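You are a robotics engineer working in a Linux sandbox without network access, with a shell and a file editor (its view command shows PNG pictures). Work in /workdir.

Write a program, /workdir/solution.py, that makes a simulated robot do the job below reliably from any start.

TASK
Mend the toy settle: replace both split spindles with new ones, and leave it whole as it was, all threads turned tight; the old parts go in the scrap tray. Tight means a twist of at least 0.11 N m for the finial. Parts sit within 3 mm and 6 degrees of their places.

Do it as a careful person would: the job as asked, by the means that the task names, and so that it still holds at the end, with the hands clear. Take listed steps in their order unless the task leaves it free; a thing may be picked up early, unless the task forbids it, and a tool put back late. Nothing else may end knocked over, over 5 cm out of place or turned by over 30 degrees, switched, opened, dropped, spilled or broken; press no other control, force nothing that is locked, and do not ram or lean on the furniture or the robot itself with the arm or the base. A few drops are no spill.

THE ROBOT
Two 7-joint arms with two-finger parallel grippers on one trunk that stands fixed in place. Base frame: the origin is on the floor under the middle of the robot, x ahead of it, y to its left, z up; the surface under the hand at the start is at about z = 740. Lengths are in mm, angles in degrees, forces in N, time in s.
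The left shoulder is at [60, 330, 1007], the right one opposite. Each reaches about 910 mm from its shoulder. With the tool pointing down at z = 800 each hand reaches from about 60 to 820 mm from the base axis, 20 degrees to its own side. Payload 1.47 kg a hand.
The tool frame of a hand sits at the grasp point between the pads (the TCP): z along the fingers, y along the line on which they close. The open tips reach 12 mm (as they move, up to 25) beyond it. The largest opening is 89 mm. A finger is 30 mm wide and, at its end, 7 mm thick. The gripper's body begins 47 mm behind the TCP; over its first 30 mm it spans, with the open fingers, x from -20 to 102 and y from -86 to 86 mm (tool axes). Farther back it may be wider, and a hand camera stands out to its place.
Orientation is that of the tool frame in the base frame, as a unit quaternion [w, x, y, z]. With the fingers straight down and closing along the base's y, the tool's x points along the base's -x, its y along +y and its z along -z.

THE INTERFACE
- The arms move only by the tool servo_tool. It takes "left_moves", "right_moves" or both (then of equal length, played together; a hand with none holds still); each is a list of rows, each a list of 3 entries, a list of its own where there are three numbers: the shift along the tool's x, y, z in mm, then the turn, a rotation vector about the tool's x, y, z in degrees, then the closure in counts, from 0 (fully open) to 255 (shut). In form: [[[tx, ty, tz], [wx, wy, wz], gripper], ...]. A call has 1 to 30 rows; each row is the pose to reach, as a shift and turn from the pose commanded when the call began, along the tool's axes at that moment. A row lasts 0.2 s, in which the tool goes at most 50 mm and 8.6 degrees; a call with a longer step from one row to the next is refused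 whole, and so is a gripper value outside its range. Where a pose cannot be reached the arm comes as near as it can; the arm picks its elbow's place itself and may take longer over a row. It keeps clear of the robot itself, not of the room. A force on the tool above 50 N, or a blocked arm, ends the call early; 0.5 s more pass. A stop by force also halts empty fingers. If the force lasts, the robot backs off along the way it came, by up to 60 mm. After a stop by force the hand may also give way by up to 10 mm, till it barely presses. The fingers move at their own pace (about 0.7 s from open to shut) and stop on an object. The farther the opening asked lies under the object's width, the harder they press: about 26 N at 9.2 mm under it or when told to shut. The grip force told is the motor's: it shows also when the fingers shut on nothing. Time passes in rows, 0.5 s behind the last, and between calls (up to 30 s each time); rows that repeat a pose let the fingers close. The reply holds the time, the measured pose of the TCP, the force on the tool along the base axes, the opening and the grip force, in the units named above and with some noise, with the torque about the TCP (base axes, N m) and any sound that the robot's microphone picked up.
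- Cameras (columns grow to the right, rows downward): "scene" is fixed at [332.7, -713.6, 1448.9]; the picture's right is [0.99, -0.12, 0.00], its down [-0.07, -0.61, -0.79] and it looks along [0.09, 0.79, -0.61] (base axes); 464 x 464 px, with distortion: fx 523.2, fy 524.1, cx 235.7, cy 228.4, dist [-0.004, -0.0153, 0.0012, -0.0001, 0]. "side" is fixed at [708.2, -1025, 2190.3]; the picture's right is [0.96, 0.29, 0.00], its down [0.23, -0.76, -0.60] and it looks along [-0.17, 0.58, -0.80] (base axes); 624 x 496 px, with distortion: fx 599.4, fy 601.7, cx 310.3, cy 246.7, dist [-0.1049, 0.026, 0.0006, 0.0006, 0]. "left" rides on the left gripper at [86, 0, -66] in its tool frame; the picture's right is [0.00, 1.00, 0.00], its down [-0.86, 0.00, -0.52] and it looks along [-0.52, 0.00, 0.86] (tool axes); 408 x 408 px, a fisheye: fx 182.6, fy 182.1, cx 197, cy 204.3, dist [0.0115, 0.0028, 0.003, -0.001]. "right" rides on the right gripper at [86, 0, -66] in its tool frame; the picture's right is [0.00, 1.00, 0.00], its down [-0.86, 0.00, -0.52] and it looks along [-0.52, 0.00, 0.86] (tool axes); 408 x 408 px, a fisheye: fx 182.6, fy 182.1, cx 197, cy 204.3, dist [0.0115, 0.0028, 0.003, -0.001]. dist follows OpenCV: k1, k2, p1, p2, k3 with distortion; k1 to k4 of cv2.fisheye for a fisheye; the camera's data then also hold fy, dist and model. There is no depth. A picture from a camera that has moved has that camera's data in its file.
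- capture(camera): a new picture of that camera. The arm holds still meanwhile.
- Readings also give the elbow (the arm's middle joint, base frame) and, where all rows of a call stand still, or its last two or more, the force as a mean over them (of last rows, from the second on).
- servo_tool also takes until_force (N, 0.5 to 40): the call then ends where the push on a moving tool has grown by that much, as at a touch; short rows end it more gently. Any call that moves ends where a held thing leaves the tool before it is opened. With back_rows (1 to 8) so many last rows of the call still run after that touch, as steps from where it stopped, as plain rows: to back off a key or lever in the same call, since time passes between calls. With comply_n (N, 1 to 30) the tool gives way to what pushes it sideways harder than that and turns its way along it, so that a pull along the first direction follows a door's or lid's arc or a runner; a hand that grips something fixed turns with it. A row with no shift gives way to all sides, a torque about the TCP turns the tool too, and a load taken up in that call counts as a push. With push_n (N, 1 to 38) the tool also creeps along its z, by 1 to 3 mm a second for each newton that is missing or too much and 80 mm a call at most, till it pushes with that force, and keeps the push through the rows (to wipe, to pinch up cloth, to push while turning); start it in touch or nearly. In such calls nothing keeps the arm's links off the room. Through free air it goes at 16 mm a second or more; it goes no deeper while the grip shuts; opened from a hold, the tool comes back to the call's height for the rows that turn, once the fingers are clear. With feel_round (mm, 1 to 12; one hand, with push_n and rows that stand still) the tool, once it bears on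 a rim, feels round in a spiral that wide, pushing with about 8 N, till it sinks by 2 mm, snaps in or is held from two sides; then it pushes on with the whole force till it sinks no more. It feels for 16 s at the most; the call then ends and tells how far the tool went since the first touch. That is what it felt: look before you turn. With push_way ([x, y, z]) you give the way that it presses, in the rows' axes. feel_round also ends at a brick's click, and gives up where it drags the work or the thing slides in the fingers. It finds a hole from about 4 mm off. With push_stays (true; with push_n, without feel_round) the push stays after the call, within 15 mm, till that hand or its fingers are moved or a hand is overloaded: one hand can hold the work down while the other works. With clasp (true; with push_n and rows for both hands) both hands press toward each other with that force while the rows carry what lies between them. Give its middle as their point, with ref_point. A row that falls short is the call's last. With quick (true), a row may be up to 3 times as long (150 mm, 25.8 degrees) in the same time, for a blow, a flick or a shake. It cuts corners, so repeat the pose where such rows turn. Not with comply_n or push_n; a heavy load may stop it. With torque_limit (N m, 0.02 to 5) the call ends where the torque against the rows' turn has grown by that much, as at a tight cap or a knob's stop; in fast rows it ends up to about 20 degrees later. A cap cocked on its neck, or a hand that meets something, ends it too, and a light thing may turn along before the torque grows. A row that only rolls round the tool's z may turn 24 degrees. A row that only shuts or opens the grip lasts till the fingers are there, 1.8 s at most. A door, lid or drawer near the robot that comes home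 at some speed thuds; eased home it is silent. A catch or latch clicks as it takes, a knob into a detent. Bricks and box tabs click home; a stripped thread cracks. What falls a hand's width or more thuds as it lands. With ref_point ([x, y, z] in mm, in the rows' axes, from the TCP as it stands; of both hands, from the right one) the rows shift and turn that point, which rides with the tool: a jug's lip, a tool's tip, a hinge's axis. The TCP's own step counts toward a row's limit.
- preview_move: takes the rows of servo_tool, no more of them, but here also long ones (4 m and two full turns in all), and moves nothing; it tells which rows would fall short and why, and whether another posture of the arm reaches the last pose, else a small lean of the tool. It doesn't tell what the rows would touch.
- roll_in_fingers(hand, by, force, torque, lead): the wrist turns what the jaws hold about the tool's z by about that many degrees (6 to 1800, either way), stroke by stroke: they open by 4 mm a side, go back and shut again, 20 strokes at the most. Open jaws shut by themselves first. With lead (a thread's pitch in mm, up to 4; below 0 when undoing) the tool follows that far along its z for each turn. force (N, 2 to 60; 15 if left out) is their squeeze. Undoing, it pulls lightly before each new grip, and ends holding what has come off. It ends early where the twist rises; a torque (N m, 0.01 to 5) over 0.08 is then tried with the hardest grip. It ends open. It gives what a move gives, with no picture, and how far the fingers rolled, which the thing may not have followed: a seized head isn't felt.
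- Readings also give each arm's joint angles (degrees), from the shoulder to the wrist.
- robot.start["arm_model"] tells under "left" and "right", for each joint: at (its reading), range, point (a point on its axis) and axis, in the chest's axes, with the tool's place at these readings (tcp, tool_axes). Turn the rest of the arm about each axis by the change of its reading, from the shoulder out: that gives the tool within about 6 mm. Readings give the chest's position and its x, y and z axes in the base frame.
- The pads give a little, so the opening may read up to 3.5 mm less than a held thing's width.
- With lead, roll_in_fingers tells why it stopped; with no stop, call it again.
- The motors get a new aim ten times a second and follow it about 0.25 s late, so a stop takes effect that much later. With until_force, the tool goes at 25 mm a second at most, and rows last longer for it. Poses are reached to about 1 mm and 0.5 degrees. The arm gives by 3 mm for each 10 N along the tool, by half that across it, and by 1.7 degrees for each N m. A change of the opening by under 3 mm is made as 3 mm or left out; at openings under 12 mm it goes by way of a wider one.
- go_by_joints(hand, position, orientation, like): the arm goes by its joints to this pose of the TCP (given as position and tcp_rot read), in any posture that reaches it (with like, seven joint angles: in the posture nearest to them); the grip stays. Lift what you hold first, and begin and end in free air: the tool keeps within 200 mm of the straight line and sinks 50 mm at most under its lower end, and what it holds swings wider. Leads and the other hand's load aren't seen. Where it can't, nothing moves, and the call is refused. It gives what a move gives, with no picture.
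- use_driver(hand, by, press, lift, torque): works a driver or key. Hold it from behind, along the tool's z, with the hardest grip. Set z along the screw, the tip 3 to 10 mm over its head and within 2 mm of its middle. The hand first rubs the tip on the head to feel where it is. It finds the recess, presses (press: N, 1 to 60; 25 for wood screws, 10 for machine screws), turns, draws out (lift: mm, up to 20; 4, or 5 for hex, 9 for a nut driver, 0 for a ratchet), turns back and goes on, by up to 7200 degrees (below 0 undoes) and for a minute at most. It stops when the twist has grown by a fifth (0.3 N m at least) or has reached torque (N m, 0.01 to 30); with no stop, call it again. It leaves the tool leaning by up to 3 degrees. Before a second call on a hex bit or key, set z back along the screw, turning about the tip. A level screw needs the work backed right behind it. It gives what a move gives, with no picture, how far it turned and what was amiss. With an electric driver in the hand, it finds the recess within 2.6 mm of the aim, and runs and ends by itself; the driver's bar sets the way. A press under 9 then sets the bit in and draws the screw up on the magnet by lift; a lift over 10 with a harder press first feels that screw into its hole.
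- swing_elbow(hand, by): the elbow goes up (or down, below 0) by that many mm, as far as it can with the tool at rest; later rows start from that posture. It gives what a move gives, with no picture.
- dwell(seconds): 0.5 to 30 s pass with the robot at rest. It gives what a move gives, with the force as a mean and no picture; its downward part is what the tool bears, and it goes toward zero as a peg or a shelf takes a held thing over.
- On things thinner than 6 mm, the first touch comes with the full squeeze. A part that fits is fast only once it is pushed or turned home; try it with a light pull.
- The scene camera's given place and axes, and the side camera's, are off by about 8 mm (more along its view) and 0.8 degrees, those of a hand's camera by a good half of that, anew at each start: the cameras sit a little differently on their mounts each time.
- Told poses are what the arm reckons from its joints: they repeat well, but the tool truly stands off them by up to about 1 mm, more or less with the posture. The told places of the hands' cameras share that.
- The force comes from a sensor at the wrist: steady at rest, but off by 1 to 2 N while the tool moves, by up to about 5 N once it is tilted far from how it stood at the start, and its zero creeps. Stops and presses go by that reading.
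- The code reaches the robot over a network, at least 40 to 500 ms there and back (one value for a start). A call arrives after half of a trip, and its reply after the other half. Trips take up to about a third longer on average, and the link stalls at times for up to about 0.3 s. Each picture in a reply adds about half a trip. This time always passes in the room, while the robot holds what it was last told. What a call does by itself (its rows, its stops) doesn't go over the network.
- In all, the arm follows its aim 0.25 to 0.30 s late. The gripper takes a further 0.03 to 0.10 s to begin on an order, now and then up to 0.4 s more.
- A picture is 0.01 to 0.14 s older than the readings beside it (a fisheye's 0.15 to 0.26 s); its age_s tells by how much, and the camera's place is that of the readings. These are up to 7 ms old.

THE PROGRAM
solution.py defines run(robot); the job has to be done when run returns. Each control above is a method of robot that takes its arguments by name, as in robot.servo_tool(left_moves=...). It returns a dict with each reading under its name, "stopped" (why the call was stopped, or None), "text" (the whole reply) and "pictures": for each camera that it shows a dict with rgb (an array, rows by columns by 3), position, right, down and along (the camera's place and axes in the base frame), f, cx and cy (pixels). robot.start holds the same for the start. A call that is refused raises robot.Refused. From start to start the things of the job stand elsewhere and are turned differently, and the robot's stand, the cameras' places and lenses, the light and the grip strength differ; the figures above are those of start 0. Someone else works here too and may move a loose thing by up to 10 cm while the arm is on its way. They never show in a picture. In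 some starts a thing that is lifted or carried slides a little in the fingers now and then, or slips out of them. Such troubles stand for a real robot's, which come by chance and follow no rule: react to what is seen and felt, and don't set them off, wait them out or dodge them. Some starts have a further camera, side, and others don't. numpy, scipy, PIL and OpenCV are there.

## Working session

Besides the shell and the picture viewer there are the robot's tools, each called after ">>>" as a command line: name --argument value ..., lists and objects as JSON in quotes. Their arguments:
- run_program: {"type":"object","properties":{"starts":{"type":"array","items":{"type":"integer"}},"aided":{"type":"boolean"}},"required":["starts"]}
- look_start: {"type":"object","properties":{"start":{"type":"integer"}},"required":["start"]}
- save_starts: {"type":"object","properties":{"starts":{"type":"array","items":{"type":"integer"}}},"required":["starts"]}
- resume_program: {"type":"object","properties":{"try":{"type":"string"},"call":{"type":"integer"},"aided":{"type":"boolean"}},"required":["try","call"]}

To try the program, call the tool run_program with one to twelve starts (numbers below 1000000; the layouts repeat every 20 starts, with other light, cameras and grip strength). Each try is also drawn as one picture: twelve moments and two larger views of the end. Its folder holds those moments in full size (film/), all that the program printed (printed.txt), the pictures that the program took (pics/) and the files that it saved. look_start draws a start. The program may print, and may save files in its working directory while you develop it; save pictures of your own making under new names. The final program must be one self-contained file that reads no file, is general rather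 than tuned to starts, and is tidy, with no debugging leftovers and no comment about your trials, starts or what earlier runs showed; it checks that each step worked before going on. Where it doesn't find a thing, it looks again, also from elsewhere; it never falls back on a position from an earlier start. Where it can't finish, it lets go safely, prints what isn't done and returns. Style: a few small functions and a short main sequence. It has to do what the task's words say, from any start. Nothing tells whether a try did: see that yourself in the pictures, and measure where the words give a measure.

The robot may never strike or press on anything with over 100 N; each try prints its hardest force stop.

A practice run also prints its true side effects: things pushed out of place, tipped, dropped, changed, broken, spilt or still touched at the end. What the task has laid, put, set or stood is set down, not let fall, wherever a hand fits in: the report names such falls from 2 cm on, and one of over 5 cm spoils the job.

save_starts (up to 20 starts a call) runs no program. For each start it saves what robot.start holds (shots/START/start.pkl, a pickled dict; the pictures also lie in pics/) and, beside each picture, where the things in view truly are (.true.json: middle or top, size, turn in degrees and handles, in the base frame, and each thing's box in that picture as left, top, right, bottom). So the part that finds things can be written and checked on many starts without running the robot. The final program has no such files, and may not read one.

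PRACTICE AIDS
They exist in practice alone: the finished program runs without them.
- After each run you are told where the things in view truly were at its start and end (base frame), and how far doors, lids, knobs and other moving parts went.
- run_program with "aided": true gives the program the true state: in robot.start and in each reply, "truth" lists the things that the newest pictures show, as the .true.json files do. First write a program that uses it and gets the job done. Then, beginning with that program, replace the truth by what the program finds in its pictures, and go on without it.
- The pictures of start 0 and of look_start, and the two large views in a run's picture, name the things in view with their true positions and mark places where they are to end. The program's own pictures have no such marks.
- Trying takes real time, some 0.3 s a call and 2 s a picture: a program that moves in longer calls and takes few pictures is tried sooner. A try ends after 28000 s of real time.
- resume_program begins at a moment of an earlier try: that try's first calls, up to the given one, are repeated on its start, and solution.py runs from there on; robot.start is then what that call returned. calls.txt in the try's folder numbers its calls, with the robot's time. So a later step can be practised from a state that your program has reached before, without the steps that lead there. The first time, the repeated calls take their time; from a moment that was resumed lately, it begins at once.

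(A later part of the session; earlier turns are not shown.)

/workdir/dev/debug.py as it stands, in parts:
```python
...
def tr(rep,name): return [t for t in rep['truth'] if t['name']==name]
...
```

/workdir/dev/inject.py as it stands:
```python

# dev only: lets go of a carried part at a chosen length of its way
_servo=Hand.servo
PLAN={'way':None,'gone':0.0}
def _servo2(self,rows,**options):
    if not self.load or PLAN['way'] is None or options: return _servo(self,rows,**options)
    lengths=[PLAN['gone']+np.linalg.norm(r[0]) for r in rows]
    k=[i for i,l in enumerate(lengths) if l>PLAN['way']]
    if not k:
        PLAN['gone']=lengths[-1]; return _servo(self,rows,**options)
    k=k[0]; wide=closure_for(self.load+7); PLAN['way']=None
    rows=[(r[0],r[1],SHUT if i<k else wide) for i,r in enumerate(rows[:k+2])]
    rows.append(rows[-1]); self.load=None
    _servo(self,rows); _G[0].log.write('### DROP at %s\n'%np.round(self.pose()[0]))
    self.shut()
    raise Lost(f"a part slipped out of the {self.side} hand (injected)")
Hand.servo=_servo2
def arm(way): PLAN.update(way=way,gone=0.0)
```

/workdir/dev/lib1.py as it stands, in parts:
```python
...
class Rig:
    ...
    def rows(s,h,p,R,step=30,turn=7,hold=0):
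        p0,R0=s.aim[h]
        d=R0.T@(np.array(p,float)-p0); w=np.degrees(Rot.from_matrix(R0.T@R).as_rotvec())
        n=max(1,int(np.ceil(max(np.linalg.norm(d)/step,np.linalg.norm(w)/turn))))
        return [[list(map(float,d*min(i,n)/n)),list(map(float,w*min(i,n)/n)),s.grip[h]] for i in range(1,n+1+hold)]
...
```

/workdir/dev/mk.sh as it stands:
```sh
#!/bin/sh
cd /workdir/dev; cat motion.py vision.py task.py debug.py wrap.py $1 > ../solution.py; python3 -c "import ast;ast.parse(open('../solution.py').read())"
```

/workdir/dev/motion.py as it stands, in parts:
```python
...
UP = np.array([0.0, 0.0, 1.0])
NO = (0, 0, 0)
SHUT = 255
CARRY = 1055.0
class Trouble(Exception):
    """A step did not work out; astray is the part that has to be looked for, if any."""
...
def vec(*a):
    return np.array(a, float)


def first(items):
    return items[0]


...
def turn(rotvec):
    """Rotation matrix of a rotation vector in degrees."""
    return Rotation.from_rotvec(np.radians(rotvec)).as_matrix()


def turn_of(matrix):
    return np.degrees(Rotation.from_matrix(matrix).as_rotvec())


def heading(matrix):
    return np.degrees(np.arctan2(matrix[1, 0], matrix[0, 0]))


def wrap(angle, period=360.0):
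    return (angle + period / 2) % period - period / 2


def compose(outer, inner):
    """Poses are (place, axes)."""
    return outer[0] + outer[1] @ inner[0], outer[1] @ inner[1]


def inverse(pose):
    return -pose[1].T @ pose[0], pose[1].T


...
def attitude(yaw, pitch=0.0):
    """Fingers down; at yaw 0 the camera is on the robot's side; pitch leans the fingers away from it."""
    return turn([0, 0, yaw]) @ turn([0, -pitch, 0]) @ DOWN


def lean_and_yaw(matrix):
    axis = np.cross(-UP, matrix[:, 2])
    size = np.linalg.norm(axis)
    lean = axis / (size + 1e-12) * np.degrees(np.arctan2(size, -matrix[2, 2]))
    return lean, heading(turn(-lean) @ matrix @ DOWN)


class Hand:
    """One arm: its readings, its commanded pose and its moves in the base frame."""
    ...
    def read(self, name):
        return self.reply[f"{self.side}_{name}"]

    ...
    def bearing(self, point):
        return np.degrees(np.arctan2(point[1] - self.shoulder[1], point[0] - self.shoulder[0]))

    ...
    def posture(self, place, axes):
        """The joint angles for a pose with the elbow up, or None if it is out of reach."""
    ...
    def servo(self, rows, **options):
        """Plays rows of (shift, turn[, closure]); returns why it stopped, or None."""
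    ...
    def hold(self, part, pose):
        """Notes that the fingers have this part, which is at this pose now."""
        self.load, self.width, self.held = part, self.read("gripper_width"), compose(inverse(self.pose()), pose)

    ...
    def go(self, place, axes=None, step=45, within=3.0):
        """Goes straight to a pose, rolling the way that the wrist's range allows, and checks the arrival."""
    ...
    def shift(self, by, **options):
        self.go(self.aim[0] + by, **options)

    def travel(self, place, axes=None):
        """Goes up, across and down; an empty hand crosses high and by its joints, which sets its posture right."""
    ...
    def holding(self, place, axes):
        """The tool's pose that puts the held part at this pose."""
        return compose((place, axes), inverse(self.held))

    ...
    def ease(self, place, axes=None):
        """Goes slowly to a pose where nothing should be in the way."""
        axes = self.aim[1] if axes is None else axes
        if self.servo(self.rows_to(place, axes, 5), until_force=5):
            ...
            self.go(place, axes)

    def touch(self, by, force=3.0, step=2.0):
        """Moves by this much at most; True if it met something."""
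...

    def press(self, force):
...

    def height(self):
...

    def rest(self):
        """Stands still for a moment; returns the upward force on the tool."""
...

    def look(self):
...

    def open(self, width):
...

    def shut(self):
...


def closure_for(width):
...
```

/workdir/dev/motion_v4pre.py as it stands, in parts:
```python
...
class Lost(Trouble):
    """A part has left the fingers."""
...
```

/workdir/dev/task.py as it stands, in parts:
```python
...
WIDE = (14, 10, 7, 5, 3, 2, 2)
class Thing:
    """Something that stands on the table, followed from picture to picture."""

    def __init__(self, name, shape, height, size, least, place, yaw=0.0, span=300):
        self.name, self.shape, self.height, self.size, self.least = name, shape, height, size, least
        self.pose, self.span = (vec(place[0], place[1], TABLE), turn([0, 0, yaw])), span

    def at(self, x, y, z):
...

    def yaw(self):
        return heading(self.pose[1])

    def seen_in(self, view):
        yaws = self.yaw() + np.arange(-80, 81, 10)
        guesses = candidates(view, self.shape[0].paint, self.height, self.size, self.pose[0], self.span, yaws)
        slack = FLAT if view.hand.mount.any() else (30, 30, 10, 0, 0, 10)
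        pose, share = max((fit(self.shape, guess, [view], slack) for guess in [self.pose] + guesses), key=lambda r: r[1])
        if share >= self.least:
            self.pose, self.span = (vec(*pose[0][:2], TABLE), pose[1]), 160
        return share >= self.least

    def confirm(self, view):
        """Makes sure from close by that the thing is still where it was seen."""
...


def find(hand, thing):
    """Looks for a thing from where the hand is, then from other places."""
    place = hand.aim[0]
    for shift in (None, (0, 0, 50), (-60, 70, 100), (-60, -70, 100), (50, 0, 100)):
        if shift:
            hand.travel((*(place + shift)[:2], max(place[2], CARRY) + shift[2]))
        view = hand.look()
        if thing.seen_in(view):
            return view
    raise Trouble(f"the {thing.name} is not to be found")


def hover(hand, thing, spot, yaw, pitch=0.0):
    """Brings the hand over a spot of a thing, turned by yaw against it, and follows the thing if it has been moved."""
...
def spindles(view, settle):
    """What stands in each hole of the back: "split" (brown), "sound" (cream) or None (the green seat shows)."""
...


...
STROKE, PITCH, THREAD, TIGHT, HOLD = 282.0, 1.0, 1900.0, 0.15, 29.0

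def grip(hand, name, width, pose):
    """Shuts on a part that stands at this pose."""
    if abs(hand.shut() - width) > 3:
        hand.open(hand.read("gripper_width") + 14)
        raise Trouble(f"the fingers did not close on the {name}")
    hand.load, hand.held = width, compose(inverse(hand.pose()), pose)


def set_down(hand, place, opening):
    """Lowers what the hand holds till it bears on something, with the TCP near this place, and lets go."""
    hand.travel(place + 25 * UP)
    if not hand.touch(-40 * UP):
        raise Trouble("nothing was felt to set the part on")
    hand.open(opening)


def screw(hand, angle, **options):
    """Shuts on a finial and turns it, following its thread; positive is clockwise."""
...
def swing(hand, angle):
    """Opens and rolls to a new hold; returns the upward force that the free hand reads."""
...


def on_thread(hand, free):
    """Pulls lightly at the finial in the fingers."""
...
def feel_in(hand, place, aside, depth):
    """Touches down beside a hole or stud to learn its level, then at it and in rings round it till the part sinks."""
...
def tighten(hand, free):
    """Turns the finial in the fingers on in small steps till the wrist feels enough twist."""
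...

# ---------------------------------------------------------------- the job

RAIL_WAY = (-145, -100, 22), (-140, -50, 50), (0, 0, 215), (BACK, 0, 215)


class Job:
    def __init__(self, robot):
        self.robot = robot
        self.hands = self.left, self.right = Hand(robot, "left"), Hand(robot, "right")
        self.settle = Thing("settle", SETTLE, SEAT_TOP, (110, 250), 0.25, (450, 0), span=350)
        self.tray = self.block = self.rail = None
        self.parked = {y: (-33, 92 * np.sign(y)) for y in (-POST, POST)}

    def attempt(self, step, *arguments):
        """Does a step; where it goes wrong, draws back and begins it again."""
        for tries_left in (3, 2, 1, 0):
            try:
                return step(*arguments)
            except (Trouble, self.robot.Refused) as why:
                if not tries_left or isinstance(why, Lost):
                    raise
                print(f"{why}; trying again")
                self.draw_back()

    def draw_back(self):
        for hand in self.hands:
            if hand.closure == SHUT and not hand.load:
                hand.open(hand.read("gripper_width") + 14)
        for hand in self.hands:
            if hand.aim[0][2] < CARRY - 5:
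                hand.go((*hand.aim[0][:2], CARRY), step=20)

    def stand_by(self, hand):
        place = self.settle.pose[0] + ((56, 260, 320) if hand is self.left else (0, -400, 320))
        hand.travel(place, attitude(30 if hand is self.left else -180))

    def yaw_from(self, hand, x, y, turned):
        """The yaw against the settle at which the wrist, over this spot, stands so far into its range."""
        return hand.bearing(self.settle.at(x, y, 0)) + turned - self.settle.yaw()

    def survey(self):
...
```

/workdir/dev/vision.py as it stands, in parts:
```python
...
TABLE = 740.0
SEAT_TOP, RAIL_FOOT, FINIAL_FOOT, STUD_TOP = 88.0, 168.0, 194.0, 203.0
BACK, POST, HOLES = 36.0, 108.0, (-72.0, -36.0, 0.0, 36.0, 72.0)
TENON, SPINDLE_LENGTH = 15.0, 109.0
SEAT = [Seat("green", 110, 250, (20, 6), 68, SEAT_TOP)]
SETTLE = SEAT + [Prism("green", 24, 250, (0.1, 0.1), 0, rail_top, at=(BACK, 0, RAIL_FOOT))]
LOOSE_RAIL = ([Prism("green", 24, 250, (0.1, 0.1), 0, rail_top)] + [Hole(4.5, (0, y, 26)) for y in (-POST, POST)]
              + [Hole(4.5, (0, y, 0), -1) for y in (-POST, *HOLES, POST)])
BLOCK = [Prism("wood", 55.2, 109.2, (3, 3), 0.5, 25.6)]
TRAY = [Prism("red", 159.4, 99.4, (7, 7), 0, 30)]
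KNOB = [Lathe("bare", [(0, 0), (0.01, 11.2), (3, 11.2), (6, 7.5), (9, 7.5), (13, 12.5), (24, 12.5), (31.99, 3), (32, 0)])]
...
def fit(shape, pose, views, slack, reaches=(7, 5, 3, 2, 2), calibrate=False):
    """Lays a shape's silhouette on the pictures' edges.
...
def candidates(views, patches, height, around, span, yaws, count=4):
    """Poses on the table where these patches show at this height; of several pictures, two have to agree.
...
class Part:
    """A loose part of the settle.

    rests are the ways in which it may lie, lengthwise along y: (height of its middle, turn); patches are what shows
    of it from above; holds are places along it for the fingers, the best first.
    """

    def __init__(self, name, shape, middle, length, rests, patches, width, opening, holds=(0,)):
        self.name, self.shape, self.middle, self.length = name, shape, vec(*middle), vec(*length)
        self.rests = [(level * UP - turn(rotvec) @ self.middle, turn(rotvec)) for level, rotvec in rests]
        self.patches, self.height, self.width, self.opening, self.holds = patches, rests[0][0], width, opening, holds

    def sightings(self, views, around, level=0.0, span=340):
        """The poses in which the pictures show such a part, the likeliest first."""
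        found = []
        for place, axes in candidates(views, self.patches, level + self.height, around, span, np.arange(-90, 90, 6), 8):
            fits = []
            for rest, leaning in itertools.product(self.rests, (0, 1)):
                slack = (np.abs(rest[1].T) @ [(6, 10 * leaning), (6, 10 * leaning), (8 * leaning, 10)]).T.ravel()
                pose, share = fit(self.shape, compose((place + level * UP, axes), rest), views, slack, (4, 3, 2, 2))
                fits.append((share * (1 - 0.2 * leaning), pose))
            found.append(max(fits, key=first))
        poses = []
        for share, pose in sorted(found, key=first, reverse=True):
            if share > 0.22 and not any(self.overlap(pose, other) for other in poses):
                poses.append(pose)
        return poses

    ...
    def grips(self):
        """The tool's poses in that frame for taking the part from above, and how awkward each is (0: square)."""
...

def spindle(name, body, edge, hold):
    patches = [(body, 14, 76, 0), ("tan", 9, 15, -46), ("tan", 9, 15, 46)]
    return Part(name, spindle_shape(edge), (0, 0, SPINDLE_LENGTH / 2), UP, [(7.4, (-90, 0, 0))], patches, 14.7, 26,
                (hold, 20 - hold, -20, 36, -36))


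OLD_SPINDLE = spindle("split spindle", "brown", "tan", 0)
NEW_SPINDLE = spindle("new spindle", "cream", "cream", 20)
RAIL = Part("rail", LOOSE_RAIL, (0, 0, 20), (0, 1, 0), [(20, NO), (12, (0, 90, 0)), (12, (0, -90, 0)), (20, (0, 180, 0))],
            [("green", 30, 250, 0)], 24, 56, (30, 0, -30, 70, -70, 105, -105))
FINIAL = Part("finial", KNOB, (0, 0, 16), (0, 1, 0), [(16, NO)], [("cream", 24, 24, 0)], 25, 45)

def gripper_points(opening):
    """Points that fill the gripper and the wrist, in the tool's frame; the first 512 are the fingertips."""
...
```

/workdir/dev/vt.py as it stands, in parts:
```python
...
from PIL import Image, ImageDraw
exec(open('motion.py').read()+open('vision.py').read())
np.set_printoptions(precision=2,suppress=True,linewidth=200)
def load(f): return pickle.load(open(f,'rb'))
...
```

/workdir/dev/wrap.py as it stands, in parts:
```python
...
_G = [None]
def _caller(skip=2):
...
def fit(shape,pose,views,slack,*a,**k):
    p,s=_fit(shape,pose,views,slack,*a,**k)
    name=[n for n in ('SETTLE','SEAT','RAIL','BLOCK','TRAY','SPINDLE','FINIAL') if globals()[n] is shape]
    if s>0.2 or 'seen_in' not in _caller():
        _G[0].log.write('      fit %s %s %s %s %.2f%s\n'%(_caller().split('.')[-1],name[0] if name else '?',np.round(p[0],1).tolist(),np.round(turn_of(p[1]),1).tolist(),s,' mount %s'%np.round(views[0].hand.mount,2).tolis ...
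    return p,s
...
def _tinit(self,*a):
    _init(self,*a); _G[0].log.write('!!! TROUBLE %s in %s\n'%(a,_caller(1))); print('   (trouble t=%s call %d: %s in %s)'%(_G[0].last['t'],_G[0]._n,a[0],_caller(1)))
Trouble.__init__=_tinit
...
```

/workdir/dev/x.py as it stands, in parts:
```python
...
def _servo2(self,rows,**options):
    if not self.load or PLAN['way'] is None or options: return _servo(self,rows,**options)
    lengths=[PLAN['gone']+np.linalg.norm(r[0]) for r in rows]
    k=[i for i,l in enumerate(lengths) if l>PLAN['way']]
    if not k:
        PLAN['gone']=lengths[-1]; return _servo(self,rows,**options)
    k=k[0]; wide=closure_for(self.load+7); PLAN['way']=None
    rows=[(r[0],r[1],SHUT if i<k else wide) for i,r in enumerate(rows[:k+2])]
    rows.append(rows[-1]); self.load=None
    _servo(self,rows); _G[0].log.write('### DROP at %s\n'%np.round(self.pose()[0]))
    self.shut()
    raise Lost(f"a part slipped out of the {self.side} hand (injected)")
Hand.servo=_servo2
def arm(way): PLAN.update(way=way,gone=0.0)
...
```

```bash
cd /workdir/dev; python3 - <<'E'
v=open('vision.py').read()
v=v.replace("def __init__(self, name, shape, middle, length, rests, patches, width, opening, holds=(0,)):","def __init__(self, name, shape, middle, length, rests, patches, least, width, opening, holds=(0,)):")
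v=v.replace("        self.patches, self.height, self.width, self.opening, self.holds = patches, rests[0][0], width, opening, holds\n",
"        self.patches, self.height, self.least = patches, rests[0][0], least\n        self.width, self.opening, self.holds = width, opening, holds\n")
v=v.replace("if share > 0.22 and not","if share > self.least and not")
v=v.replace("def spindle(name, body, edge, hold):","def spindle(name, body, edge, least, hold):").replace("patches, 14.7, 26,\n                (hold,","patches, least,\n                14.7, 26, (hold,")
v=v.replace('"brown", "tan", 0)','"brown", "tan", 0.37, 0)').replace('"cream", "cream", 20)','"cream", "cream", 0.22, 20)')
v=v.replace('250, 0)], 24, 56,','250, 0)], 0.4, 24, 56,').replace('24, 24, 0)], 25, 45)','24, 24, 0)], 0.25, 25, 45)')
v=v.replace('''    of it from above; holds are places along it for the fingers, the best first.''','''    of it from above; least is the share of its outline that has to be seen; holds are places along it for the
    fingers, the best first.''')
open('vision.py','w').write(v)

t=open('task.py').read()
def rep(a,b,n=1):
    global t
    assert t.count(a)>=1,a
    t=t.replace(a,b)
rep('''    def __init__(self, name, shape, height, size, least, place, yaw=0.0, span=300):
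        self.name, self.shape, self.height, self.size, self.least = name, shape, height, size, least
        self.pose, self.span = (vec(place[0], place[1], TABLE), turn([0, 0, yaw])), span
''','''    def __init__(self, name, shape, height, size, least, place, yaw=0.0, span=300, part=None):
        self.name, self.shape, self.height, self.size, self.least = name, shape, height, size, least
        self.pose, self.span, self.part = (vec(place[0], place[1], TABLE), turn([0, 0, yaw])), span, part
''')
rep('''    def yaw(self):
        return heading(self.pose[1])
''','''    def local(self, points):
        return (points - self.pose[0]) @ self.pose[1]

    def yaw(self):
        return heading(self.pose[1])
''')
rep("candidates(view, self.shape[0].paint, self.height, self.size, self.pose[0], self.span, yaws)","candidates([view], [(self.shape[0].paint, *self.size, 0)], self.height, self.pose[0], self.span, yaws)")
rep('''raise Trouble(f"the {thing.name} is not to be found")''','''raise Trouble(f"the {thing.name} is not to be found", thing.part)''')
rep('''def grip(hand, name, width, pose):
    """Shuts on a part that stands at this pose."""
    if abs(hand.shut() - width) > 3:
        hand.open(hand.read("gripper_width") + 14)
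        raise Trouble(f"the fingers did not close on the {name}")
    hand.load, hand.held = width, compose(inverse(hand.pose()), pose)


def set_down(hand, place, opening):
    """Lowers what the hand holds till it bears on something, with the TCP near this place, and lets go."""
    hand.travel(place + 25 * UP)
    if not hand.touch(-40 * UP):
        raise Trouble("nothing was felt to set the part on")
    hand.open(opening)
''','''def grip(hand, part, pose, wider=3):
    """Shuts on a part that is at this pose."""
    if not -3 < hand.shut() - part.width < wider:
        hand.open(hand.read("gripper_width") + 14)
        raise Trouble(f"the fingers did not close on the {part.name}")
    hand.hold(part, pose)


def set_down(hand, place, axes=None):
    """Lowers what the hand holds till it bears on something, with the TCP near this place, and lets go."""
    hand.travel(place + 25 * UP, axes)
    if not hand.touch(-45 * UP):
        raise Trouble("nothing was felt to set the part on")
    hand.open(hand.load.opening)
''')
i=t.index("# ---------------------------------------------------------------- the job")
t=t[:i]+'''# ---------------------------------------------------------------- the job
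# Places are given in the settle's own frame: x toward its back, y along it, z up from the table.

RAIL_WAY = (-145, -100, 22), (-140, -50, 50), (0, 0, 215), (BACK, 0, 215)
FREE_SPOT = (-150, 120)
LOOKOUTS = {"left": ((-60, 0, 90), (-130, 100, 270), (70, 190, 270), (60, 60, 270), (90, -40, 270)),
            "right": ((-110, -150, 90), (0, -150, 90), (90, -60, 90), (70, -250, 90))}


class Job:
    def __init__(self, robot):
        self.robot = robot
        self.hands = self.left, self.right = Hand(robot, "left"), Hand(robot, "right")
        self.settle = Thing("settle", SETTLE, SEAT_TOP, (110, 250), 0.25, (450, 0), span=350)
        self.tray = self.block = self.rail = None
        self.parked, self.pulled = set(), set()

    def attempt(self, step, *arguments):
        """Does a step; where it goes wrong, draws back, fetches what has gone astray and takes the step up again."""
        failure = astray = None
        for _ in range(6):
            try:
                if failure:
                    self.draw_back()
                if astray:
                    self.retrieve(astray)
                    astray = None
                return step(*arguments)
            except (Trouble, self.robot.Refused) as why:
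                print(why)
                failure, astray = why, astray or getattr(why, "astray", None)
        raise failure

    def draw_back(self):
        for hand in self.hands:
            if hand.closure == SHUT and not hand.load:
                hand.open(hand.read("gripper_width") + 14)
        for hand in self.hands:
            if hand.aim[0][2] < CARRY - 5:
                hand.go((*hand.aim[0][:2], CARRY), step=20)

    def stand_by(self, hand):
        place = self.settle.pose[0] + ((56, 260, 320) if hand is self.left else (0, -400, 320))
        hand.travel(place, attitude(30 if hand is self.left else -180))

    def yaw_from(self, hand, x, y, turned):
        """The yaw against the settle at which the wrist, over this spot, stands so far into its range."""
        return hand.bearing(self.settle.at(x, y, 0)) + turned - self.settle.yaw()

    # ------------------------------------------------------------ looking

    def survey(self):
        find(self.left, self.settle)
        self.stand_by(self.left)
        self.attempt(calibrate, self.right, self.settle)
        self.stand_by(self.right)
        self.tray = Thing("scrap tray", TRAY, 30, (160, 100), 0.62, self.right.aim[0] + (120, 100, 0))
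        find(self.right, self.tray)
        self.attempt(calibrate, self.left, self.settle)

    def inspect(self):
        return spindles(hover(self.left, self.settle, (-15, 10, 280), self.yaw_from(self.left, -15, 10, 30)), self.settle)

    def split_spindles(self):
        split = [y for y, kind in self.inspect().items() if kind == "split"]
        if len(split) != 2:
            raise Trouble(f"{len(split)} split spindles were seen instead of two")
        return split

    # ------------------------------------------------------------ finials

    def take_both_finials(self, lead):
        """A finial in each hand, so that either hand keeps the settle from turning along with the other.

        Returns the twist that each wrist reads while it is free.
        """
        settle, free = self.settle, []
        for hand in self.hands:
            hand.open(40)
            hover(hand, settle, (BACK, POST * hand.sign, 265), lead - 90 * hand.sign)
            hand.ease(settle.at(BACK, POST * hand.sign, FINIAL_FOOT + HOLD))
            settle.confirm(hand.look())
            free.append(hand.read("ft_torque")[2])
        for hand in self.hands:
            screw(hand, 0)
        return free

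    def loosen_finials(self):
        self.take_both_finials(-20)
        for hand in self.hands:
            hand.servo([(NO, (0, 0, -angle)) for angle in range(5, 41, 5)])
        self.draw_back()
        self.stand_by(self.right)

    def tighten_finials(self):
        for hand, free in zip(self.hands, self.take_both_finials(25)):
            tighten(hand, free)
        self.draw_back()

    def take_off_finial(self, y):
        hand, settle, spot = self.left, self.settle, (-33, 92 * np.sign(y))
        if not hand.load:
            hand.open(40)
            hover(hand, settle, (BACK, y, 265), self.yaw_from(hand, BACK, y, 39))
            hand.ease(settle.at(BACK, y, FINIAL_FOOT + HOLD))
            settle.confirm(hand.look())
            free = hand.rest()
            for count in range(12):
                screw(hand, -STROKE)
                if count >= 6 and not on_thread(hand, free):
                    break
                free = swing(hand, STROKE)
            else:
                raise Trouble("the finial does not come off")
            hand.hold(FINIAL, (hand.aim[0] - HOLD * UP, np.eye(3)))
            hand.ease(hand.aim[0] + 25 * UP)
        hover(hand, settle, (*spot, 260), max(0, self.yaw_from(hand, *spot, 20)))
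        set_down(hand, settle.at(*spot, SEAT_TOP + HOLD))
        hand.shift(40 * UP)
        self.standing_finial(spot)
        self.parked.add(spot)

    def standing_finial(self, spot):
        """Where a finial stands on the seat, seen from just above it."""
        pose, share = fit(KNOB, (self.settle.at(*spot, SEAT_TOP), np.eye(3)), [self.left.look()], (8, 8, 0, 0, 0, 0), WIDE)
        if share < 0.5:
            raise Trouble("the finial does not stand in its place", FINIAL)
        return pose

    def take_finial(self, spot):
        hand, settle = self.left, self.settle
        hand.open(FINIAL.opening)
        hover(hand, settle, (*spot, 265), max(0, self.yaw_from(hand, *spot, 20)))
        hand.ease(settle.at(*spot, 160))
        self.parked.discard(spot)
        pose = self.standing_finial(spot)
        hand.ease(pose[0] + HOLD * UP)
        grip(hand, FINIAL, pose)
        hand.shift(20 * UP)

    def put_on_finial(self, y):
        hand, settle = self.left, self.settle
        if not hand.load:
            self.take_finial((-33, 92 * np.sign(y)))
        hover(hand, settle, (BACK, y, 262), self.yaw_from(hand, BACK, y, 39 + STROKE))
        free = hand.rest()
        feel_in(hand, settle.at(BACK, y, STUD_TOP + HOLD), 4.5 * hand.aim[1][:, 1], 2.2)
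        turned = 0.0
        for count in range(12):
            before = hand.yaw()
            stopped = screw(hand, STROKE, torque_limit=0.08)
            stroke = before - hand.yaw()
            turned += stroke
            if stopped and turned > THREAD:
                hand.open(40)
                return hand.go((*hand.aim[0][:2], 1010))
            if count == 0 and not on_thread(hand, free):
                raise Trouble("the finial does not take the thread")
            swing(hand, -stroke)
        raise Trouble("the finial does not run down its thread")

    # ------------------------------------------------------------ the rail

    def take_off_rail(self):
        hand, settle = self.left, self.settle
        if settle.shape is SETTLE:
            hand.open(45)
            hover(hand, settle, (BACK, 0, 270), 90)
            hand.ease(settle.at(BACK, 0, RAIL_FOOT + 34), attitude(settle.yaw() + 90))
            settle.pose = settle.confirm(hand.look())
            grip(hand, RAIL, (settle.at(BACK, 0, RAIL_FOOT), settle.pose[1]))
            settle.shape = SEAT
            hand.ease(hand.aim[0] + 45 * UP)
        if hand.load:
            for spot in RAIL_WAY[-2:0:-1]:
                hand.go(*hand.holding(settle.at(*spot), settle.pose[1]))
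            self.park_rail(hand)
        self.stand_by(hand)

    def park_rail(self, hand):
        settle = self.settle
        self.lay_down(hand, RAIL_WAY[0][:2])
        self.rail = Thing("rail", LOOSE_RAIL, 33, (24, 250), 0.6, settle.at(*RAIL_WAY[0]), settle.yaw(), 160, RAIL)
        hand.shift(110 * UP)
        find(hand, self.rail)

    def take_rail(self):
        hand, settle, rail = self.left, self.settle, self.rail
        hand.open(45)
        settle.seen_in(hover(hand, rail, (0, 0, 265), 90))
        hand.go(rail.at(0, 0, 120), attitude(rail.yaw() + 90))
        rail.pose = rail.confirm(hand.look())
        hand.ease(rail.at(0, 0, 34))
        rail.pose = rail.confirm(hand.look())
        grip(hand, RAIL, rail.pose)
        hand.shift(22 * UP)

    def see_held_rail(self, view):
        pose, _ = fit(LOOSE_RAIL, compose(view.tool, self.left.held), [view], (2, 5, 6, 5, 1, 1), WIDE)
        self.left.held = compose(inverse(view.tool), pose)

    def put_on_rail(self):
        hand, settle = self.left, self.settle
        if hand.load:
            self.see_held_rail(hover(hand, settle, (-130, 0, 250), 90))
        else:
            self.take_rail()
            hand.go(*hand.holding(settle.at(*RAIL_WAY[1]), settle.pose[1]))
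            self.see_held_rail(hand.look())
        for spot in RAIL_WAY[2:]:
            hand.go(*hand.holding(settle.at(*spot), settle.pose[1]))
        view = hand.look()
        settle.pose = settle.confirm(view)
        self.see_held_rail(view)
        hand.ease(*hand.holding(settle.at(BACK, 0, STUD_TOP + 6), settle.pose[1]))
        seated = hand.holding(settle.at(BACK, 0, RAIL_FOOT), settle.pose[1])[0][2]
        for _ in range(4):
            hand.touch((seated - 5 - hand.aim[0][2]) * UP, force=4)
            hand.press(6)
            if hand.height() < seated + 3:
                break
            circle = [((1.2 * np.cos(a) * min(1, a), 1.2 * np.sin(a) * min(1, a), 0), NO) for a in np.linspace(0, 4 * np.pi, 16)]
            hand.servo(circle + [(NO, NO)], push_n=5)
        else:
            raise Trouble("the rail does not go down")
        hand.open(45)
        hand.go((*hand.aim[0][:2], 1010))
        settle.shape, self.rail = SETTLE, None

    # ------------------------------------------------------------ spindles

    def pull_spindle(self, y):
        hand, settle = self.right, self.settle
        hand.open(OLD_SPINDLE.opening)
        hover(hand, settle, (-30, y, 260), 180, -20)
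        axes = attitude(settle.yaw() + 180, -62)
        hand.travel(settle.at(BACK, y, 147) - 60 * axes[:, 2], axes)
        settle.confirm(hand.look())
        hand.ease(settle.at(BACK, y, 132) - 12 * axes[:, 2])
        grip(hand, OLD_SPINDLE, (settle.at(BACK, y, SEAT_TOP - TENON), settle.pose[1]))
        self.pulled.add(y)
        hand.ease(hand.aim[0] + 22 * UP)
        hand.go(settle.at(-12, y, 205), attitude(settle.yaw() + 180, -45))
        hand.go(settle.at(-20, -190, 170), attitude(settle.yaw() + 180, -10))

    def scrap_spindle(self, y, lane):
        hand, tray = self.right, self.tray
        if y not in self.pulled:
            self.pull_spindle(y)
        if hand.load:
            hover(hand, tray, (-30, 0, 190), 180, 10)
            hand.go(tray.at(0, lane, 130))
            tray.pose = tray.confirm(hand.look())
            set_down(hand, tray.at(0, lane, 36))
        for spot in ((-30, lane, 270), (-30, 45, 200), (-30, -45, 200)):
            view = hover(hand, tray, spot, 180, 10)
            if sum(map(self.in_tray, OLD_SPINDLE.sightings([view], tray.pose[0], 5.5, 70))) >= len(self.pulled):
                return
        raise Trouble("the split spindle does not lie in the tray", OLD_SPINDLE)

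    def in_tray(self, pose):
        """Whether a spindle lies in the tray with both its ends."""
        ends = self.tray.local(pose[0] + np.outer((8, SPINDLE_LENGTH - 8), pose[1][:, 2]))
        return bool(np.all(np.abs(ends) < (80, 50, 30)))

    def take_new_spindle(self, along):
        hand, settle = self.left, self.settle
        hand.open(36)
        if self.block is None:
            self.block = Thing("spindle block", BLOCK, 26, (56, 110), 0.42, settle.at(60, 240, 0), settle.yaw())
            hand.travel(self.block.at(0, 0, 300), attitude(settle.yaw() + 270))
            settle.seen_in(find(hand, self.block))
        block = self.block
        hover(hand, block, (0, along, 270), 270)
        hover(hand, block, (0, along, 165), 270)
        hand.ease(block.at(0, along, 100))
        block.confirm(hand.look())
        grip(hand, NEW_SPINDLE, (block.at(0, along, 11), block.pose[1]))
        hand.ease(hand.aim[0] + 22 * UP)
        hand.go((*hand.aim[0][:2], TABLE + 225))

    def fit_spindle(self, y, along):
        hand, settle = self.left, self.settle
        if not hand.load:
            self.take_new_spindle(along)
        hover(hand, settle, (120, 165, 225), 285)
        hand.go(settle.at(120, y, 205))
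        hand.ease(settle.at(BACK, y, 197))
        settle.pose = settle.confirm(hand.look())
        feel_in(hand, settle.at(BACK, y, 177), settle.pose[1] @ (-8, 0, 0), 10)
        hand.press(7)
        hand.open(28)
        hand.go((*hand.aim[0][:2], 1005), step=20)
        if self.inspect()[y] != "sound":
            raise Trouble("the new spindle does not stand in its hole", NEW_SPINDLE)

    # ------------------------------------------------------------ parts that have gone astray

    def retrieve(self, part):
        """Gets a stray part back to where its step can go on: the rail to its spot, any other into its hand."""
        for hand in self.hands:
            if hand.load:
                self.lay_down(hand, FREE_SPOT)
        if part is FINIAL:
            return self.take_finial(tuple(self.settle.local(self.search(part)[0])[:2]))
        for _ in range(3):
            pose = self.search(part)
            hand, square = self.pick_up(part, pose)
            if square:
                break
            self.lay_down(hand, FREE_SPOT)
        else:
            raise Trouble(f"the {part.name} cannot be taken squarely")
        if part is NEW_SPINDLE or part is RAIL and pose[1][2, 2] < 0.7:
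            hand = self.pass_over()
        if part is NEW_SPINDLE:
            hand.travel(self.settle.at(-100, 190, 225), attitude(self.settle.yaw() + 285))
        if part is RAIL:
            self.park_rail(hand)
            self.stand_by(hand)

    def search(self, part):
        """Looks all round the settle with both cameras, if need be a second time and from other sides."""
        settle, views = self.settle, []
        for hand in self.hands:
            hand.open(60)
            self.stand_by(hand)
        for again in (False, True):
            for hand in self.hands:
                for count, (x, y, yaw) in enumerate(LOOKOUTS[hand.side]):
                    axes = attitude(settle.yaw() + (180 if again else yaw))
                    (hand.go if count else hand.travel)(settle.at(x - 40 * again, y, 260), axes)
                    views.append(hand.look())
                    settle.seen_in(views[-1]) if count == 0 else None
                self.stand_by(hand)
            if part is FINIAL:
                poses = [pose for pose in part.sightings(views, settle.pose[0], SEAT_TOP, 110)
                         if all(np.linalg.norm(pose[0] - settle.at(*spot, SEAT_TOP)) > 12 for spot in self.parked)]
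            else:
                poses = [pose for pose in part.sightings(views, settle.pose[0]) if not self.in_tray(pose)]
            if poses:
                return poses[0]
        raise Trouble(f"the {part.name} is not to be found")

    def clearance(self, points):
        """How near these points of a hand come to the table and to the things on it."""
        settle = self.settle
        blocks = [(settle, (0, 0), (55, 125, SEAT_TOP)), (settle, (BACK, 0), (8, 116, STUD_TOP)),
                  (self.tray, (0, 0), (80, 50, 30)), (self.rail, (0, 0), (12, 125, 40)), (self.block, (0, 0), (28, 55, 26)),
                  (self.block, (0, 0), (8, 33, 120))] + [(settle, spot, (13, 13, SEAT_TOP + 32)) for spot in self.parked]
        gaps = [np.max(np.abs(thing.local(points) - (*spot, 0)) - size, axis=1).min() for thing, spot, size in blocks if thing]
        return min(*gaps, points[512:, 2].min() - TABLE)

    def best_grip(self, part, pose):
        """The hand and its pose for the least awkward grip that is clear and in reach, and whether it is square."""
        ways, points = [], gripper_points(part.opening)
        for awkward, tool in part.grips():
            place, axes = compose(part.lying(pose), tool)
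            room = place + points @ axes.T
            gap, outward = self.clearance(room), np.max(self.settle.local(room) @ (1, 0, -1))
            if gap > 1:
                cost = awkward + 10 / gap + max(outward - 150, 0) / 15
                ways += [(cost + (hand is self.left) * 3, hand, (place, axes), not awkward) for hand in self.hands]
        for _, hand, tool, square in sorted(ways, key=first):
            wound_up = abs(wrap(lean_and_yaw(tool[1])[1] - hand.bearing(tool[0]))) < (60 if part is RAIL else 15)
            if not wound_up and hand.posture(*tool) is not None:
                return hand, tool, square and hand is self.right
        raise Trouble(f"no hand can get at the {part.name}")

    def pick_up(self, part, pose):
        """Takes a part from the table; returns the hand, and whether it is the right hand with a square grip."""
        if part is RAIL:
            self.rail = None
        hand, (place, axes), square = self.best_grip(part, pose)
        hand.open(part.opening)
        hand.travel((*place[:2], TABLE + 260), axes)
        hand.ease(place + 25 * UP)
        if hand.touch(-25 * UP, step=1):
            hand.shift(2 * UP)
        grip(hand, part, pose, 20 if part is RAIL else 3)
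        in_front = part is RAIL and self.settle.local(place)[0] < -55
        hand.ease(hand.aim[0] + 20 * UP)
        hand.shift((0 if in_front else 210) * UP)
        return hand, square

    def lay_down(self, hand, spot):
        """Lays the held part on the table in front of the settle, lengthwise with it."""
        settle, lying = self.settle, hand.load.lying(compose(hand.pose(), hand.held))
        tool = compose(inverse(lying), hand.pose())
        hand.shift(settle.pose[1] @ (spot[0] - settle.local(lying[0])[0], 0, 0))
        set_down(hand, *compose((settle.at(*spot, 17), settle.pose[1]), tool))

    def pass_over(self):
        """The right hand tips its part upright, and the left takes it from above; returns the left."""
        giver, taker, part = self.right, self.left, self.right.load
        roll = 90 * np.sign(giver.held[1][1, 2] + 0.01) if part is RAIL else 0
        place, yaw = self.settle.at(-150, 0, 190), self.settle.yaw() + 110
        giver.travel(place)
        giver.go(place, attitude(yaw - roll))
        giver.go(place, attitude(yaw, 90) @ turn([0, 0, roll]))
        pose = compose(giver.pose(), giver.held)
        axes = attitude(yaw + 90 if roll > 0 else yaw - 90)
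        place = pose[0] + pose[1] @ part.middle + (30 * axes[:, 0] + 14 * UP if part is RAIL else 34.5 * UP)
        taker.open(part.opening + 10)
        taker.travel(place + 80 * UP, axes)
        taker.ease(place)
        grip(taker, part, pose)
        giver.open(part.opening)
        giver.shift(-70 * giver.aim[1][:, 2])
        self.stand_by(giver)
        return taker


def run(robot):
    job = Job(robot)
    try:
        job.survey()
        split = job.attempt(job.split_spindles)
        job.attempt(job.loosen_finials)
        for y in (-POST, POST):
            job.attempt(job.take_off_finial, y)
        job.attempt(job.take_off_rail)
        for y, lane in zip(split, (-16, 16)):
            job.attempt(job.scrap_spindle, y, lane)
        job.stand_by(job.right)
        for y, along in zip(split, (25, -25)):
            job.attempt(job.fit_spindle, y, along)
        job.attempt(job.put_on_rail)
        for y in (-POST, POST):
            job.attempt(job.put_on_finial, y)
        job.attempt(job.tighten_finials)
        print("done")
    except (Trouble, robot.Refused) as why:
        print("not finished:", why)
        job.left.load = job.right.load = None
        robot.dwell(seconds=3)
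        job.left.look(), job.right.look()
        robot.capture(camera="scene")
'''
open('task.py','w').write(t)
w=open('wrap.py').read()
w=w.replace("""    name=[n for n in ('SETTLE','SEAT','RAIL','BLOCK','TRAY','SPINDLE','FINIAL') if globals()[n] is shape]
    if s>0.2 or 'seen_in' not in _caller():""","""    name=[n for n in ('SETTLE','SEAT','LOOSE_RAIL','BLOCK','TRAY','KNOB') if globals()[n] is shape]
    if s>0.2 or not ('seen_in' in _caller() or 'sightings' in _caller()):""").replace("% (a,","% (a[0],").replace("%(a,_caller(1)))","%(a[0],_caller(1)))")
open('wrap.py','w').write(w)
E
cat > g1.py <<'E'
exec(open('vt.py').read()+open('task.py').read())
print('roll check')
for yaw in (110,):
  for roll in (0,90,-90):
    A=attitude(yaw,90)@turn([0,0,roll]); B=attitude(yaw-roll)
    print(roll,'x',A[:,0].round(2),'y',A[:,1].round(2),'z',A[:,2].round(2),'turn from B',np.linalg.norm(turn_of(B.T@A)).round(0),lean_and_yaw(A)[1].round(0),'taker x',attitude(yaw+90 if roll>0 else yaw-90)[:,0].round(2))
E
python3 g1.py
```

```text
roll check
0 x [ 0. -0. -1.] y [-0.94 -0.34  0.  ] z [-0.34  0.94 -0.  ] turn from B 90.0 110.0 taker x [-0.94 -0.34  0.  ]
90 x [-0.94 -0.34 -0.  ] y [-0.  0.  1.] z [-0.34  0.94 -0.  ] turn from B 90.0 20.0 taker x [0.94 0.34 0.  ]
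-90 x [ 0.94  0.34 -0.  ] y [-0. -0. -1.] z [-0.34  0.94 -0.  ] turn from B 90.0 -160.0 taker x [-0.94 -0.34  0.  ]
```

```bash
cd /workdir/dev; python3 - <<'E'
t=open('task.py').read()
t=t.replace('''                    settle.seen_in(views[-1]) if count == 0 else None
                self.stand_by(hand)
''','''                self.stand_by(hand)
            settle.seen_in(views[0])
''')
open('task.py','w').write(t)
i=open('inject.py').read()
i=i.replace("closure_for(self.load+7)","closure_for(self.width+7)").replace("rows.append(rows[-1]); self.load=None","rows.append(rows[-1]); part=self.load; self.load=None").replace('raise Lost(f"a part slipped out of the {self.side} hand (injected)")','raise Trouble(f"the {part.name} slipped out of the {self.side} hand (injected)",part)')
open('inject.py','w').write(i)
w=open('wrap.py').read()
w+='''
_best=Job.best_grip
def _best2(self,part,pose):
    m,A=part.lying(pose); T=[t for t in (_G[0].__dict__.get('truth') or []) if 'centre' in t]
    near=min(T,key=lambda t:np.linalg.norm(vec(*t['centre'])-m)) if T else None
    print('   seen',part.name,self.settle.local(m).round(0),'yaw %.0f slope %.0f up %.2f'%(heading(A),np.degrees(np.arcsin(A[2,1])),pose[1][2,2]),near and (near['name'],(vec(*near['centre'])-m).round(1)))
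    hand,tool,square=_best(self,part,pose); rel=compose(inverse((m,A)),tool); lean,yaw=lean_and_yaw(rel[1])
    print('   grip',hand.side,square,rel[0].round(0),'lean',lean.round(0),'yaw %.0f'%yaw,'call',_G[0]._n)
    return hand,tool,square
Job.best_grip=_best2
'''
open('wrap.py','w').write(w)
E
cat > x3.py <<'E'
CALLS,SECS=600,1500
def _run(robot):
    rng=np.random.default_rng(int(abs(robot.start['left_position'][0]*977+robot.start['right_position'][1]*131)))
    job=Job(robot); L,R=job.hands; settle=job.settle
    job.survey()
    job.take_new_spindle(25)
    arm(rng.uniform(100,330))
    try:
        hover(L, settle, (120, 165, 225), 285); L.go(settle.at(120,-72,205)); L.go(settle.at(120,100,205))
    except Trouble as why: print(why)
    try:
        job.draw_back(); job.retrieve(NEW_SPINDLE)
        L.look(); R.look(); robot.capture(camera='scene')
        t=min(tr({'truth':robot.truth},'cream spindle'),key=lambda t:np.linalg.norm(vec(*t['centre'])-L.aim[0]))
        print('held',(vec(*t['centre'])-L.pose()[0])@L.pose()[1],t['tilt'])
        hover(L,job.block,(0,25,225),270)
        feel_in(L, job.block.at(0,25,100), vec(-8,0,0), 10); L.press(7); L.open(28); L.shift(100*UP); L.look()
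    except (Trouble,robot.Refused) as why: print('FAILED',why)
E
cat inject.py x3.py > x.py; sh mk.sh x.py
```

```text
(no output)
```

>>> run_program --starts '[0,1,5,8]' --aided true

```text
start 0: the program ran to its end; ended at 319 s after 200 calls; force stops 0; side effects: none; picture: runs/023_start0/film.png
truly, at the start (base frame, mm): toy settle seat middle [410.0, 40.0, 841.0], turned -90.0 degrees; cream spindle middle [446.0, 112.0, 867.0], turned -90.0 degrees; cream spindle middle [490.0, 295.0, 805.0], turned -90.0 degrees; cream spindle middle [446.0, 40.0, 867.0], turned -90.0 degrees; cream spindle middle [446.0, 4.0, 867.0], turned -90.0 degrees; cream spindle middle [490.0, 245.0, 805.0], turned -90.0 degrees; crest rail middle [446.0, 40.0, 928.0], turned -90.0 degrees; finial middle [446.0, 148.0, 950.0], turned -90.0 degrees; finial middle [446.0, -68.0, 950.0], turned -90.0 degrees; split spindle middle [446.0, 76.0, 867.0], turned -90.0 degrees; split spindle middle [446.0, -32.0, 867.0], turned -90.0 degrees; scrap top [517.0, -221.0, 745.0], turned -75.0 degrees; stubby wax brush middle [315.0, -300.0, 783.0], turned -90.0 degrees; spindle block middle [490.0, 270.0, 753.0], turned -90.0 degrees; scrap tray middle [517.0, -221.0, 755.0], turned -75.0 degrees
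truly, at the end (base frame, mm): toy settle seat middle [410.0, 40.0, 841.0], turned -90.0 degrees; cream spindle middle [446.0, 112.0, 867.0], turned -90.0 degrees; cream spindle middle [262.0, 161.0, 747.0], turned 0.0 degrees; cream spindle middle [446.0, 40.0, 867.0], turned -90.0 degrees; cream spindle middle [446.0, 4.0, 867.0], turned -90.0 degrees; cream spindle middle [490.0, 245.0, 805.0], turned -90.0 degrees; crest rail middle [446.0, 40.0, 928.0], turned -90.0 degrees; finial middle [446.0, 148.0, 950.0], turned -90.0 degrees; finial middle [446.0, -68.0, 950.0], turned -90.0 degrees; split spindle middle [446.0, 76.0, 867.0], turned -90.0 degrees; split spindle middle [446.0, -32.0, 867.0], turned -90.0 degrees; scrap top [517.0, -221.0, 745.0], turned -75.0 degrees; stubby wax brush middle [315.0, -300.0, 783.0], turned -90.0 degrees; brown wax pot middle [355.0, -360.0, 766.0], turned -90.0 degrees; spindle block middle [490.0, 270.0, 753.0], turned -90.0 degrees; white wax pot middle [355.0, -440.0, 766.0], turned -90.0 degrees
   (trouble t=76.2 call 66: the new spindle slipped out of the left hand (injected) in go)
the new spindle slipped out of the left hand (injected)
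   seen new spindle [ 111. -123.    7.] yaw -6 slope 0 up 0.00 ('cream spindle', array([-0.7,  0.1,  0.6]))
   grip right False [  0. -36.  18.] lean [-0. -0.  0.] yaw 90 call 110
   (trouble t=318.5 call 200: the new spindle is not to be found in retrieve.search)
FAILED the new spindle is not to be found
t 318.5 calls 200 real 484

start 1: the program ran to its end; ended at 154 s after 118 calls; force stops 0; side effects: none; picture: runs/023_start1/film.png
truly, at the start (base frame, mm): toy settle seat middle [410.0, 40.0, 841.0], turned -90.0 degrees; cream spindle middle [446.0, 112.0, 867.0], turned -90.0 degrees; cream spindle middle [511.0, 286.0, 805.0], turned -84.0 degrees; cream spindle middle [446.0, 40.0, 867.0], turned -90.0 degrees; cream spindle middle [446.0, 4.0, 867.0], turned -90.0 degrees; cream spindle middle [516.0, 236.0, 805.0], turned -84.0 degrees; crest rail middle [446.0, 40.0, 928.0], turned -90.0 degrees; finial middle [446.0, 148.0, 950.0], turned -90.0 degrees; finial middle [446.0, -68.0, 950.0], turned -90.0 degrees; split spindle middle [446.0, 76.0, 867.0], turned -90.0 degrees; split spindle middle [446.0, -32.0, 867.0], turned -90.0 degrees; scrap top [517.0, -249.0, 745.0], turned -101.0 degrees; stubby wax brush middle [315.0, -300.0, 783.0], turned -90.0 degrees
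truly, at the end (base frame, mm): toy settle seat middle [410.0, 40.0, 841.0], turned -90.0 degrees; cream spindle middle [446.0, 112.0, 867.0], turned -90.0 degrees; cream spindle middle [519.0, 86.0, 748.0], turned -7.0 degrees; cream spindle middle [446.0, 40.0, 867.0], turned -90.0 degrees; cream spindle middle [446.0, 4.0, 867.0], turned -90.0 degrees; cream spindle middle [516.0, 236.0, 805.0], turned -84.0 degrees; crest rail middle [446.0, 40.0, 928.0], turned -90.0 degrees; finial middle [446.0, 148.0, 950.0], turned -90.0 degrees; finial middle [446.0, -68.0, 950.0], turned -90.0 degrees; split spindle middle [446.0, 76.0, 867.0], turned -90.0 degrees; split spindle middle [446.0, -32.0, 867.0], turned -90.0 degrees; scrap top [517.0, -249.0, 745.0], turned -101.0 degrees; spindle block middle [513.0, 261.0, 753.0], turned -84.0 degrees; wooden clothes peg middle [575.0, 358.0, 748.0], turned -88.0 degrees; leaflet middle [773.0, 134.0, 873.0], turned -83.0 degrees; wooden clothes peg middle [575.0, 405.0, 748.0], turned -93.0 degrees
   (trouble t=71.8 call 68: the new spindle slipped out of the left hand (injected) in go)
the new spindle slipped out of the left hand (injected)
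   seen new spindle [110.  47.   7.] yaw -7 slope -0 up -0.00 ('cream spindle', array([-1.1,  0.6,  0.6]))
   grip right False [ 5. 20. 22.] lean [-0. 12.  0.] yaw -90 call 112
   (trouble t=154.1 call 118: the right hand did not reach [ 528.  105. 1055.] in pick_up.travel.go)
FAILED the right hand did not reach [ 528.  105. 1055.]
t 154.1 calls 118 real 246

start 5: the program ran to its end; ended at 179 s after 119 calls; force stops 0; side effects: none; picture: runs/023_start5/film.png
truly, at the start (base frame, mm): toy settle seat middle [410.0, 40.0, 841.0], turned -90.0 degrees; cream spindle middle [446.0, 112.0, 867.0], turned -90.0 degrees; cream spindle middle [528.0, 280.0, 805.0], turned -93.0 degrees; cream spindle middle [446.0, 40.0, 867.0], turned -90.0 degrees; cream spindle middle [446.0, 4.0, 867.0], turned -90.0 degrees; cream spindle middle [525.0, 230.0, 805.0], turned -93.0 degrees; crest rail middle [446.0, 40.0, 928.0], turned -90.0 degrees; finial middle [446.0, 148.0, 950.0], turned -90.0 degrees; finial middle [446.0, -68.0, 950.0], turned -90.0 degrees; split spindle middle [446.0, 76.0, 867.0], turned -90.0 degrees; split spindle middle [446.0, -32.0, 867.0], turned -90.0 degrees; scrap top [491.0, -232.0, 745.0], turned -88.0 degrees; spindle block middle [527.0, 255.0, 753.0], turned -93.0 degrees; stubby wax brush middle [315.0, -300.0, 783.0], turned -90.0 degrees
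truly, at the end (base frame, mm): toy settle seat middle [410.0, 40.0, 841.0], turned -90.0 degrees; cream spindle middle [446.0, 112.0, 867.0], turned -90.0 degrees; cream spindle middle [274.0, 226.0, 748.0], turned 9.0 degrees; cream spindle middle [446.0, 40.0, 867.0], turned -90.0 degrees; cream spindle middle [446.0, 4.0, 867.0], turned -90.0 degrees; cream spindle middle [525.0, 230.0, 805.0], turned -93.0 degrees; crest rail middle [446.0, 40.0, 928.0], turned -90.0 degrees; finial middle [446.0, 148.0, 950.0], turned -90.0 degrees; finial middle [446.0, -68.0, 950.0], turned -90.0 degrees; split spindle middle [446.0, 76.0, 867.0], turned -90.0 degrees; split spindle middle [446.0, -32.0, 867.0], turned -90.0 degrees; scrap top [491.0, -232.0, 745.0], turned -88.0 degrees; spindle block middle [527.0, 255.0, 753.0], turned -93.0 degrees; wooden clothes peg middle [575.0, 358.0, 748.0], turned -88.0 degrees; wooden clothes peg middle [575.0, 405.0, 748.0], turned -93.0 degrees; folded teal t-shirt middle [361.0, 485.0, 771.0], turned -89.0 degrees
   (trouble t=72.9 call 67: the new spindle slipped out of the left hand (injected) in go)
the new spindle slipped out of the left hand (injected)
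   seen new spindle [122.  13.   7.] yaw 2 slope 0 up 0.00 ('cream spindle', array([ 0.4, -0.5,  0.6]))
   grip right True [ -0. -20.  18.] lean [ 0. -0.  0.] yaw 90 call 110
   (trouble t=178.6 call 119: the new spindle slipped out of the right hand in go.servo.check_load)
FAILED the new spindle slipped out of the right hand
t 178.6 calls 119 real 277

start 8: the program ran to its end; ended at 178 s after 122 calls; force stops 0; side effects: none; picture: runs/023_start8/film.png
truly, at the start (base frame, mm): toy settle seat middle [510.0, 40.0, 841.0], turned -90.0 degrees; cream spindle middle [546.0, 112.0, 867.0], turned -90.0 degrees; cream spindle middle [590.0, 295.0, 805.0], turned -90.0 degrees; cream spindle middle [546.0, 40.0, 867.0], turned -90.0 degrees; cream spindle middle [546.0, 4.0, 867.0], turned -90.0 degrees; cream spindle middle [590.0, 245.0, 805.0], turned -90.0 degrees; crest rail middle [546.0, 40.0, 928.0], turned -90.0 degrees; finial middle [546.0, 148.0, 950.0], turned -90.0 degrees; finial middle [546.0, -68.0, 950.0], turned -90.0 degrees; split spindle middle [546.0, 76.0, 867.0], turned -90.0 degrees; split spindle middle [546.0, -32.0, 867.0], turned -90.0 degrees; scrap top [674.0, -229.0, 745.0], turned -103.0 degrees; stubby wax brush middle [415.0, -300.0, 783.0], turned -90.0 degrees
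truly, at the end (base frame, mm): toy settle seat middle [510.0, 40.0, 841.0], turned -90.0 degrees; cream spindle middle [546.0, 112.0, 867.0], turned -90.0 degrees; cream spindle middle [356.0, 153.0, 751.0], turned 6.0 degrees; cream spindle middle [546.0, 40.0, 867.0], turned -90.0 degrees; cream spindle middle [546.0, 4.0, 867.0], turned -90.0 degrees; cream spindle middle [590.0, 245.0, 805.0], turned -90.0 degrees; crest rail middle [546.0, 40.0, 928.0], turned -90.0 degrees; finial middle [546.0, 148.0, 950.0], turned -90.0 degrees; finial middle [546.0, -68.0, 950.0], turned -90.0 degrees; split spindle middle [546.0, 76.0, 867.0], turned -90.0 degrees; split spindle middle [546.0, -32.0, 867.0], turned -90.0 degrees; scrap top [674.0, -229.0, 745.0], turned -103.0 degrees; spindle block middle [590.0, 270.0, 753.0], turned -90.0 degrees; wooden clothes peg middle [675.0, 358.0, 748.0], turned -88.0 degrees; wooden clothes peg middle [675.0, 405.0, 748.0], turned -93.0 degrees; folded teal t-shirt middle [461.0, 485.0, 771.0], turned -89.0 degrees
   (trouble t=71.2 call 66: the new spindle slipped out of the left hand (injected) in go)
the new spindle slipped out of the left hand (injected)
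   seen new spindle [125.  -7.   7.] yaw 5 slope -0 up -0.00 ('cream spindle', array([-0.1, -0.3,  0.6]))
   grip right True [  0. -20.  18.] lean [-0. -0.  0.] yaw 90 call 110
   (trouble t=178.0 call 122: the new spindle slipped out of the right hand in go.servo.check_load)
FAILED the new spindle slipped out of the right hand
t 178.0 calls 122 real 283
```

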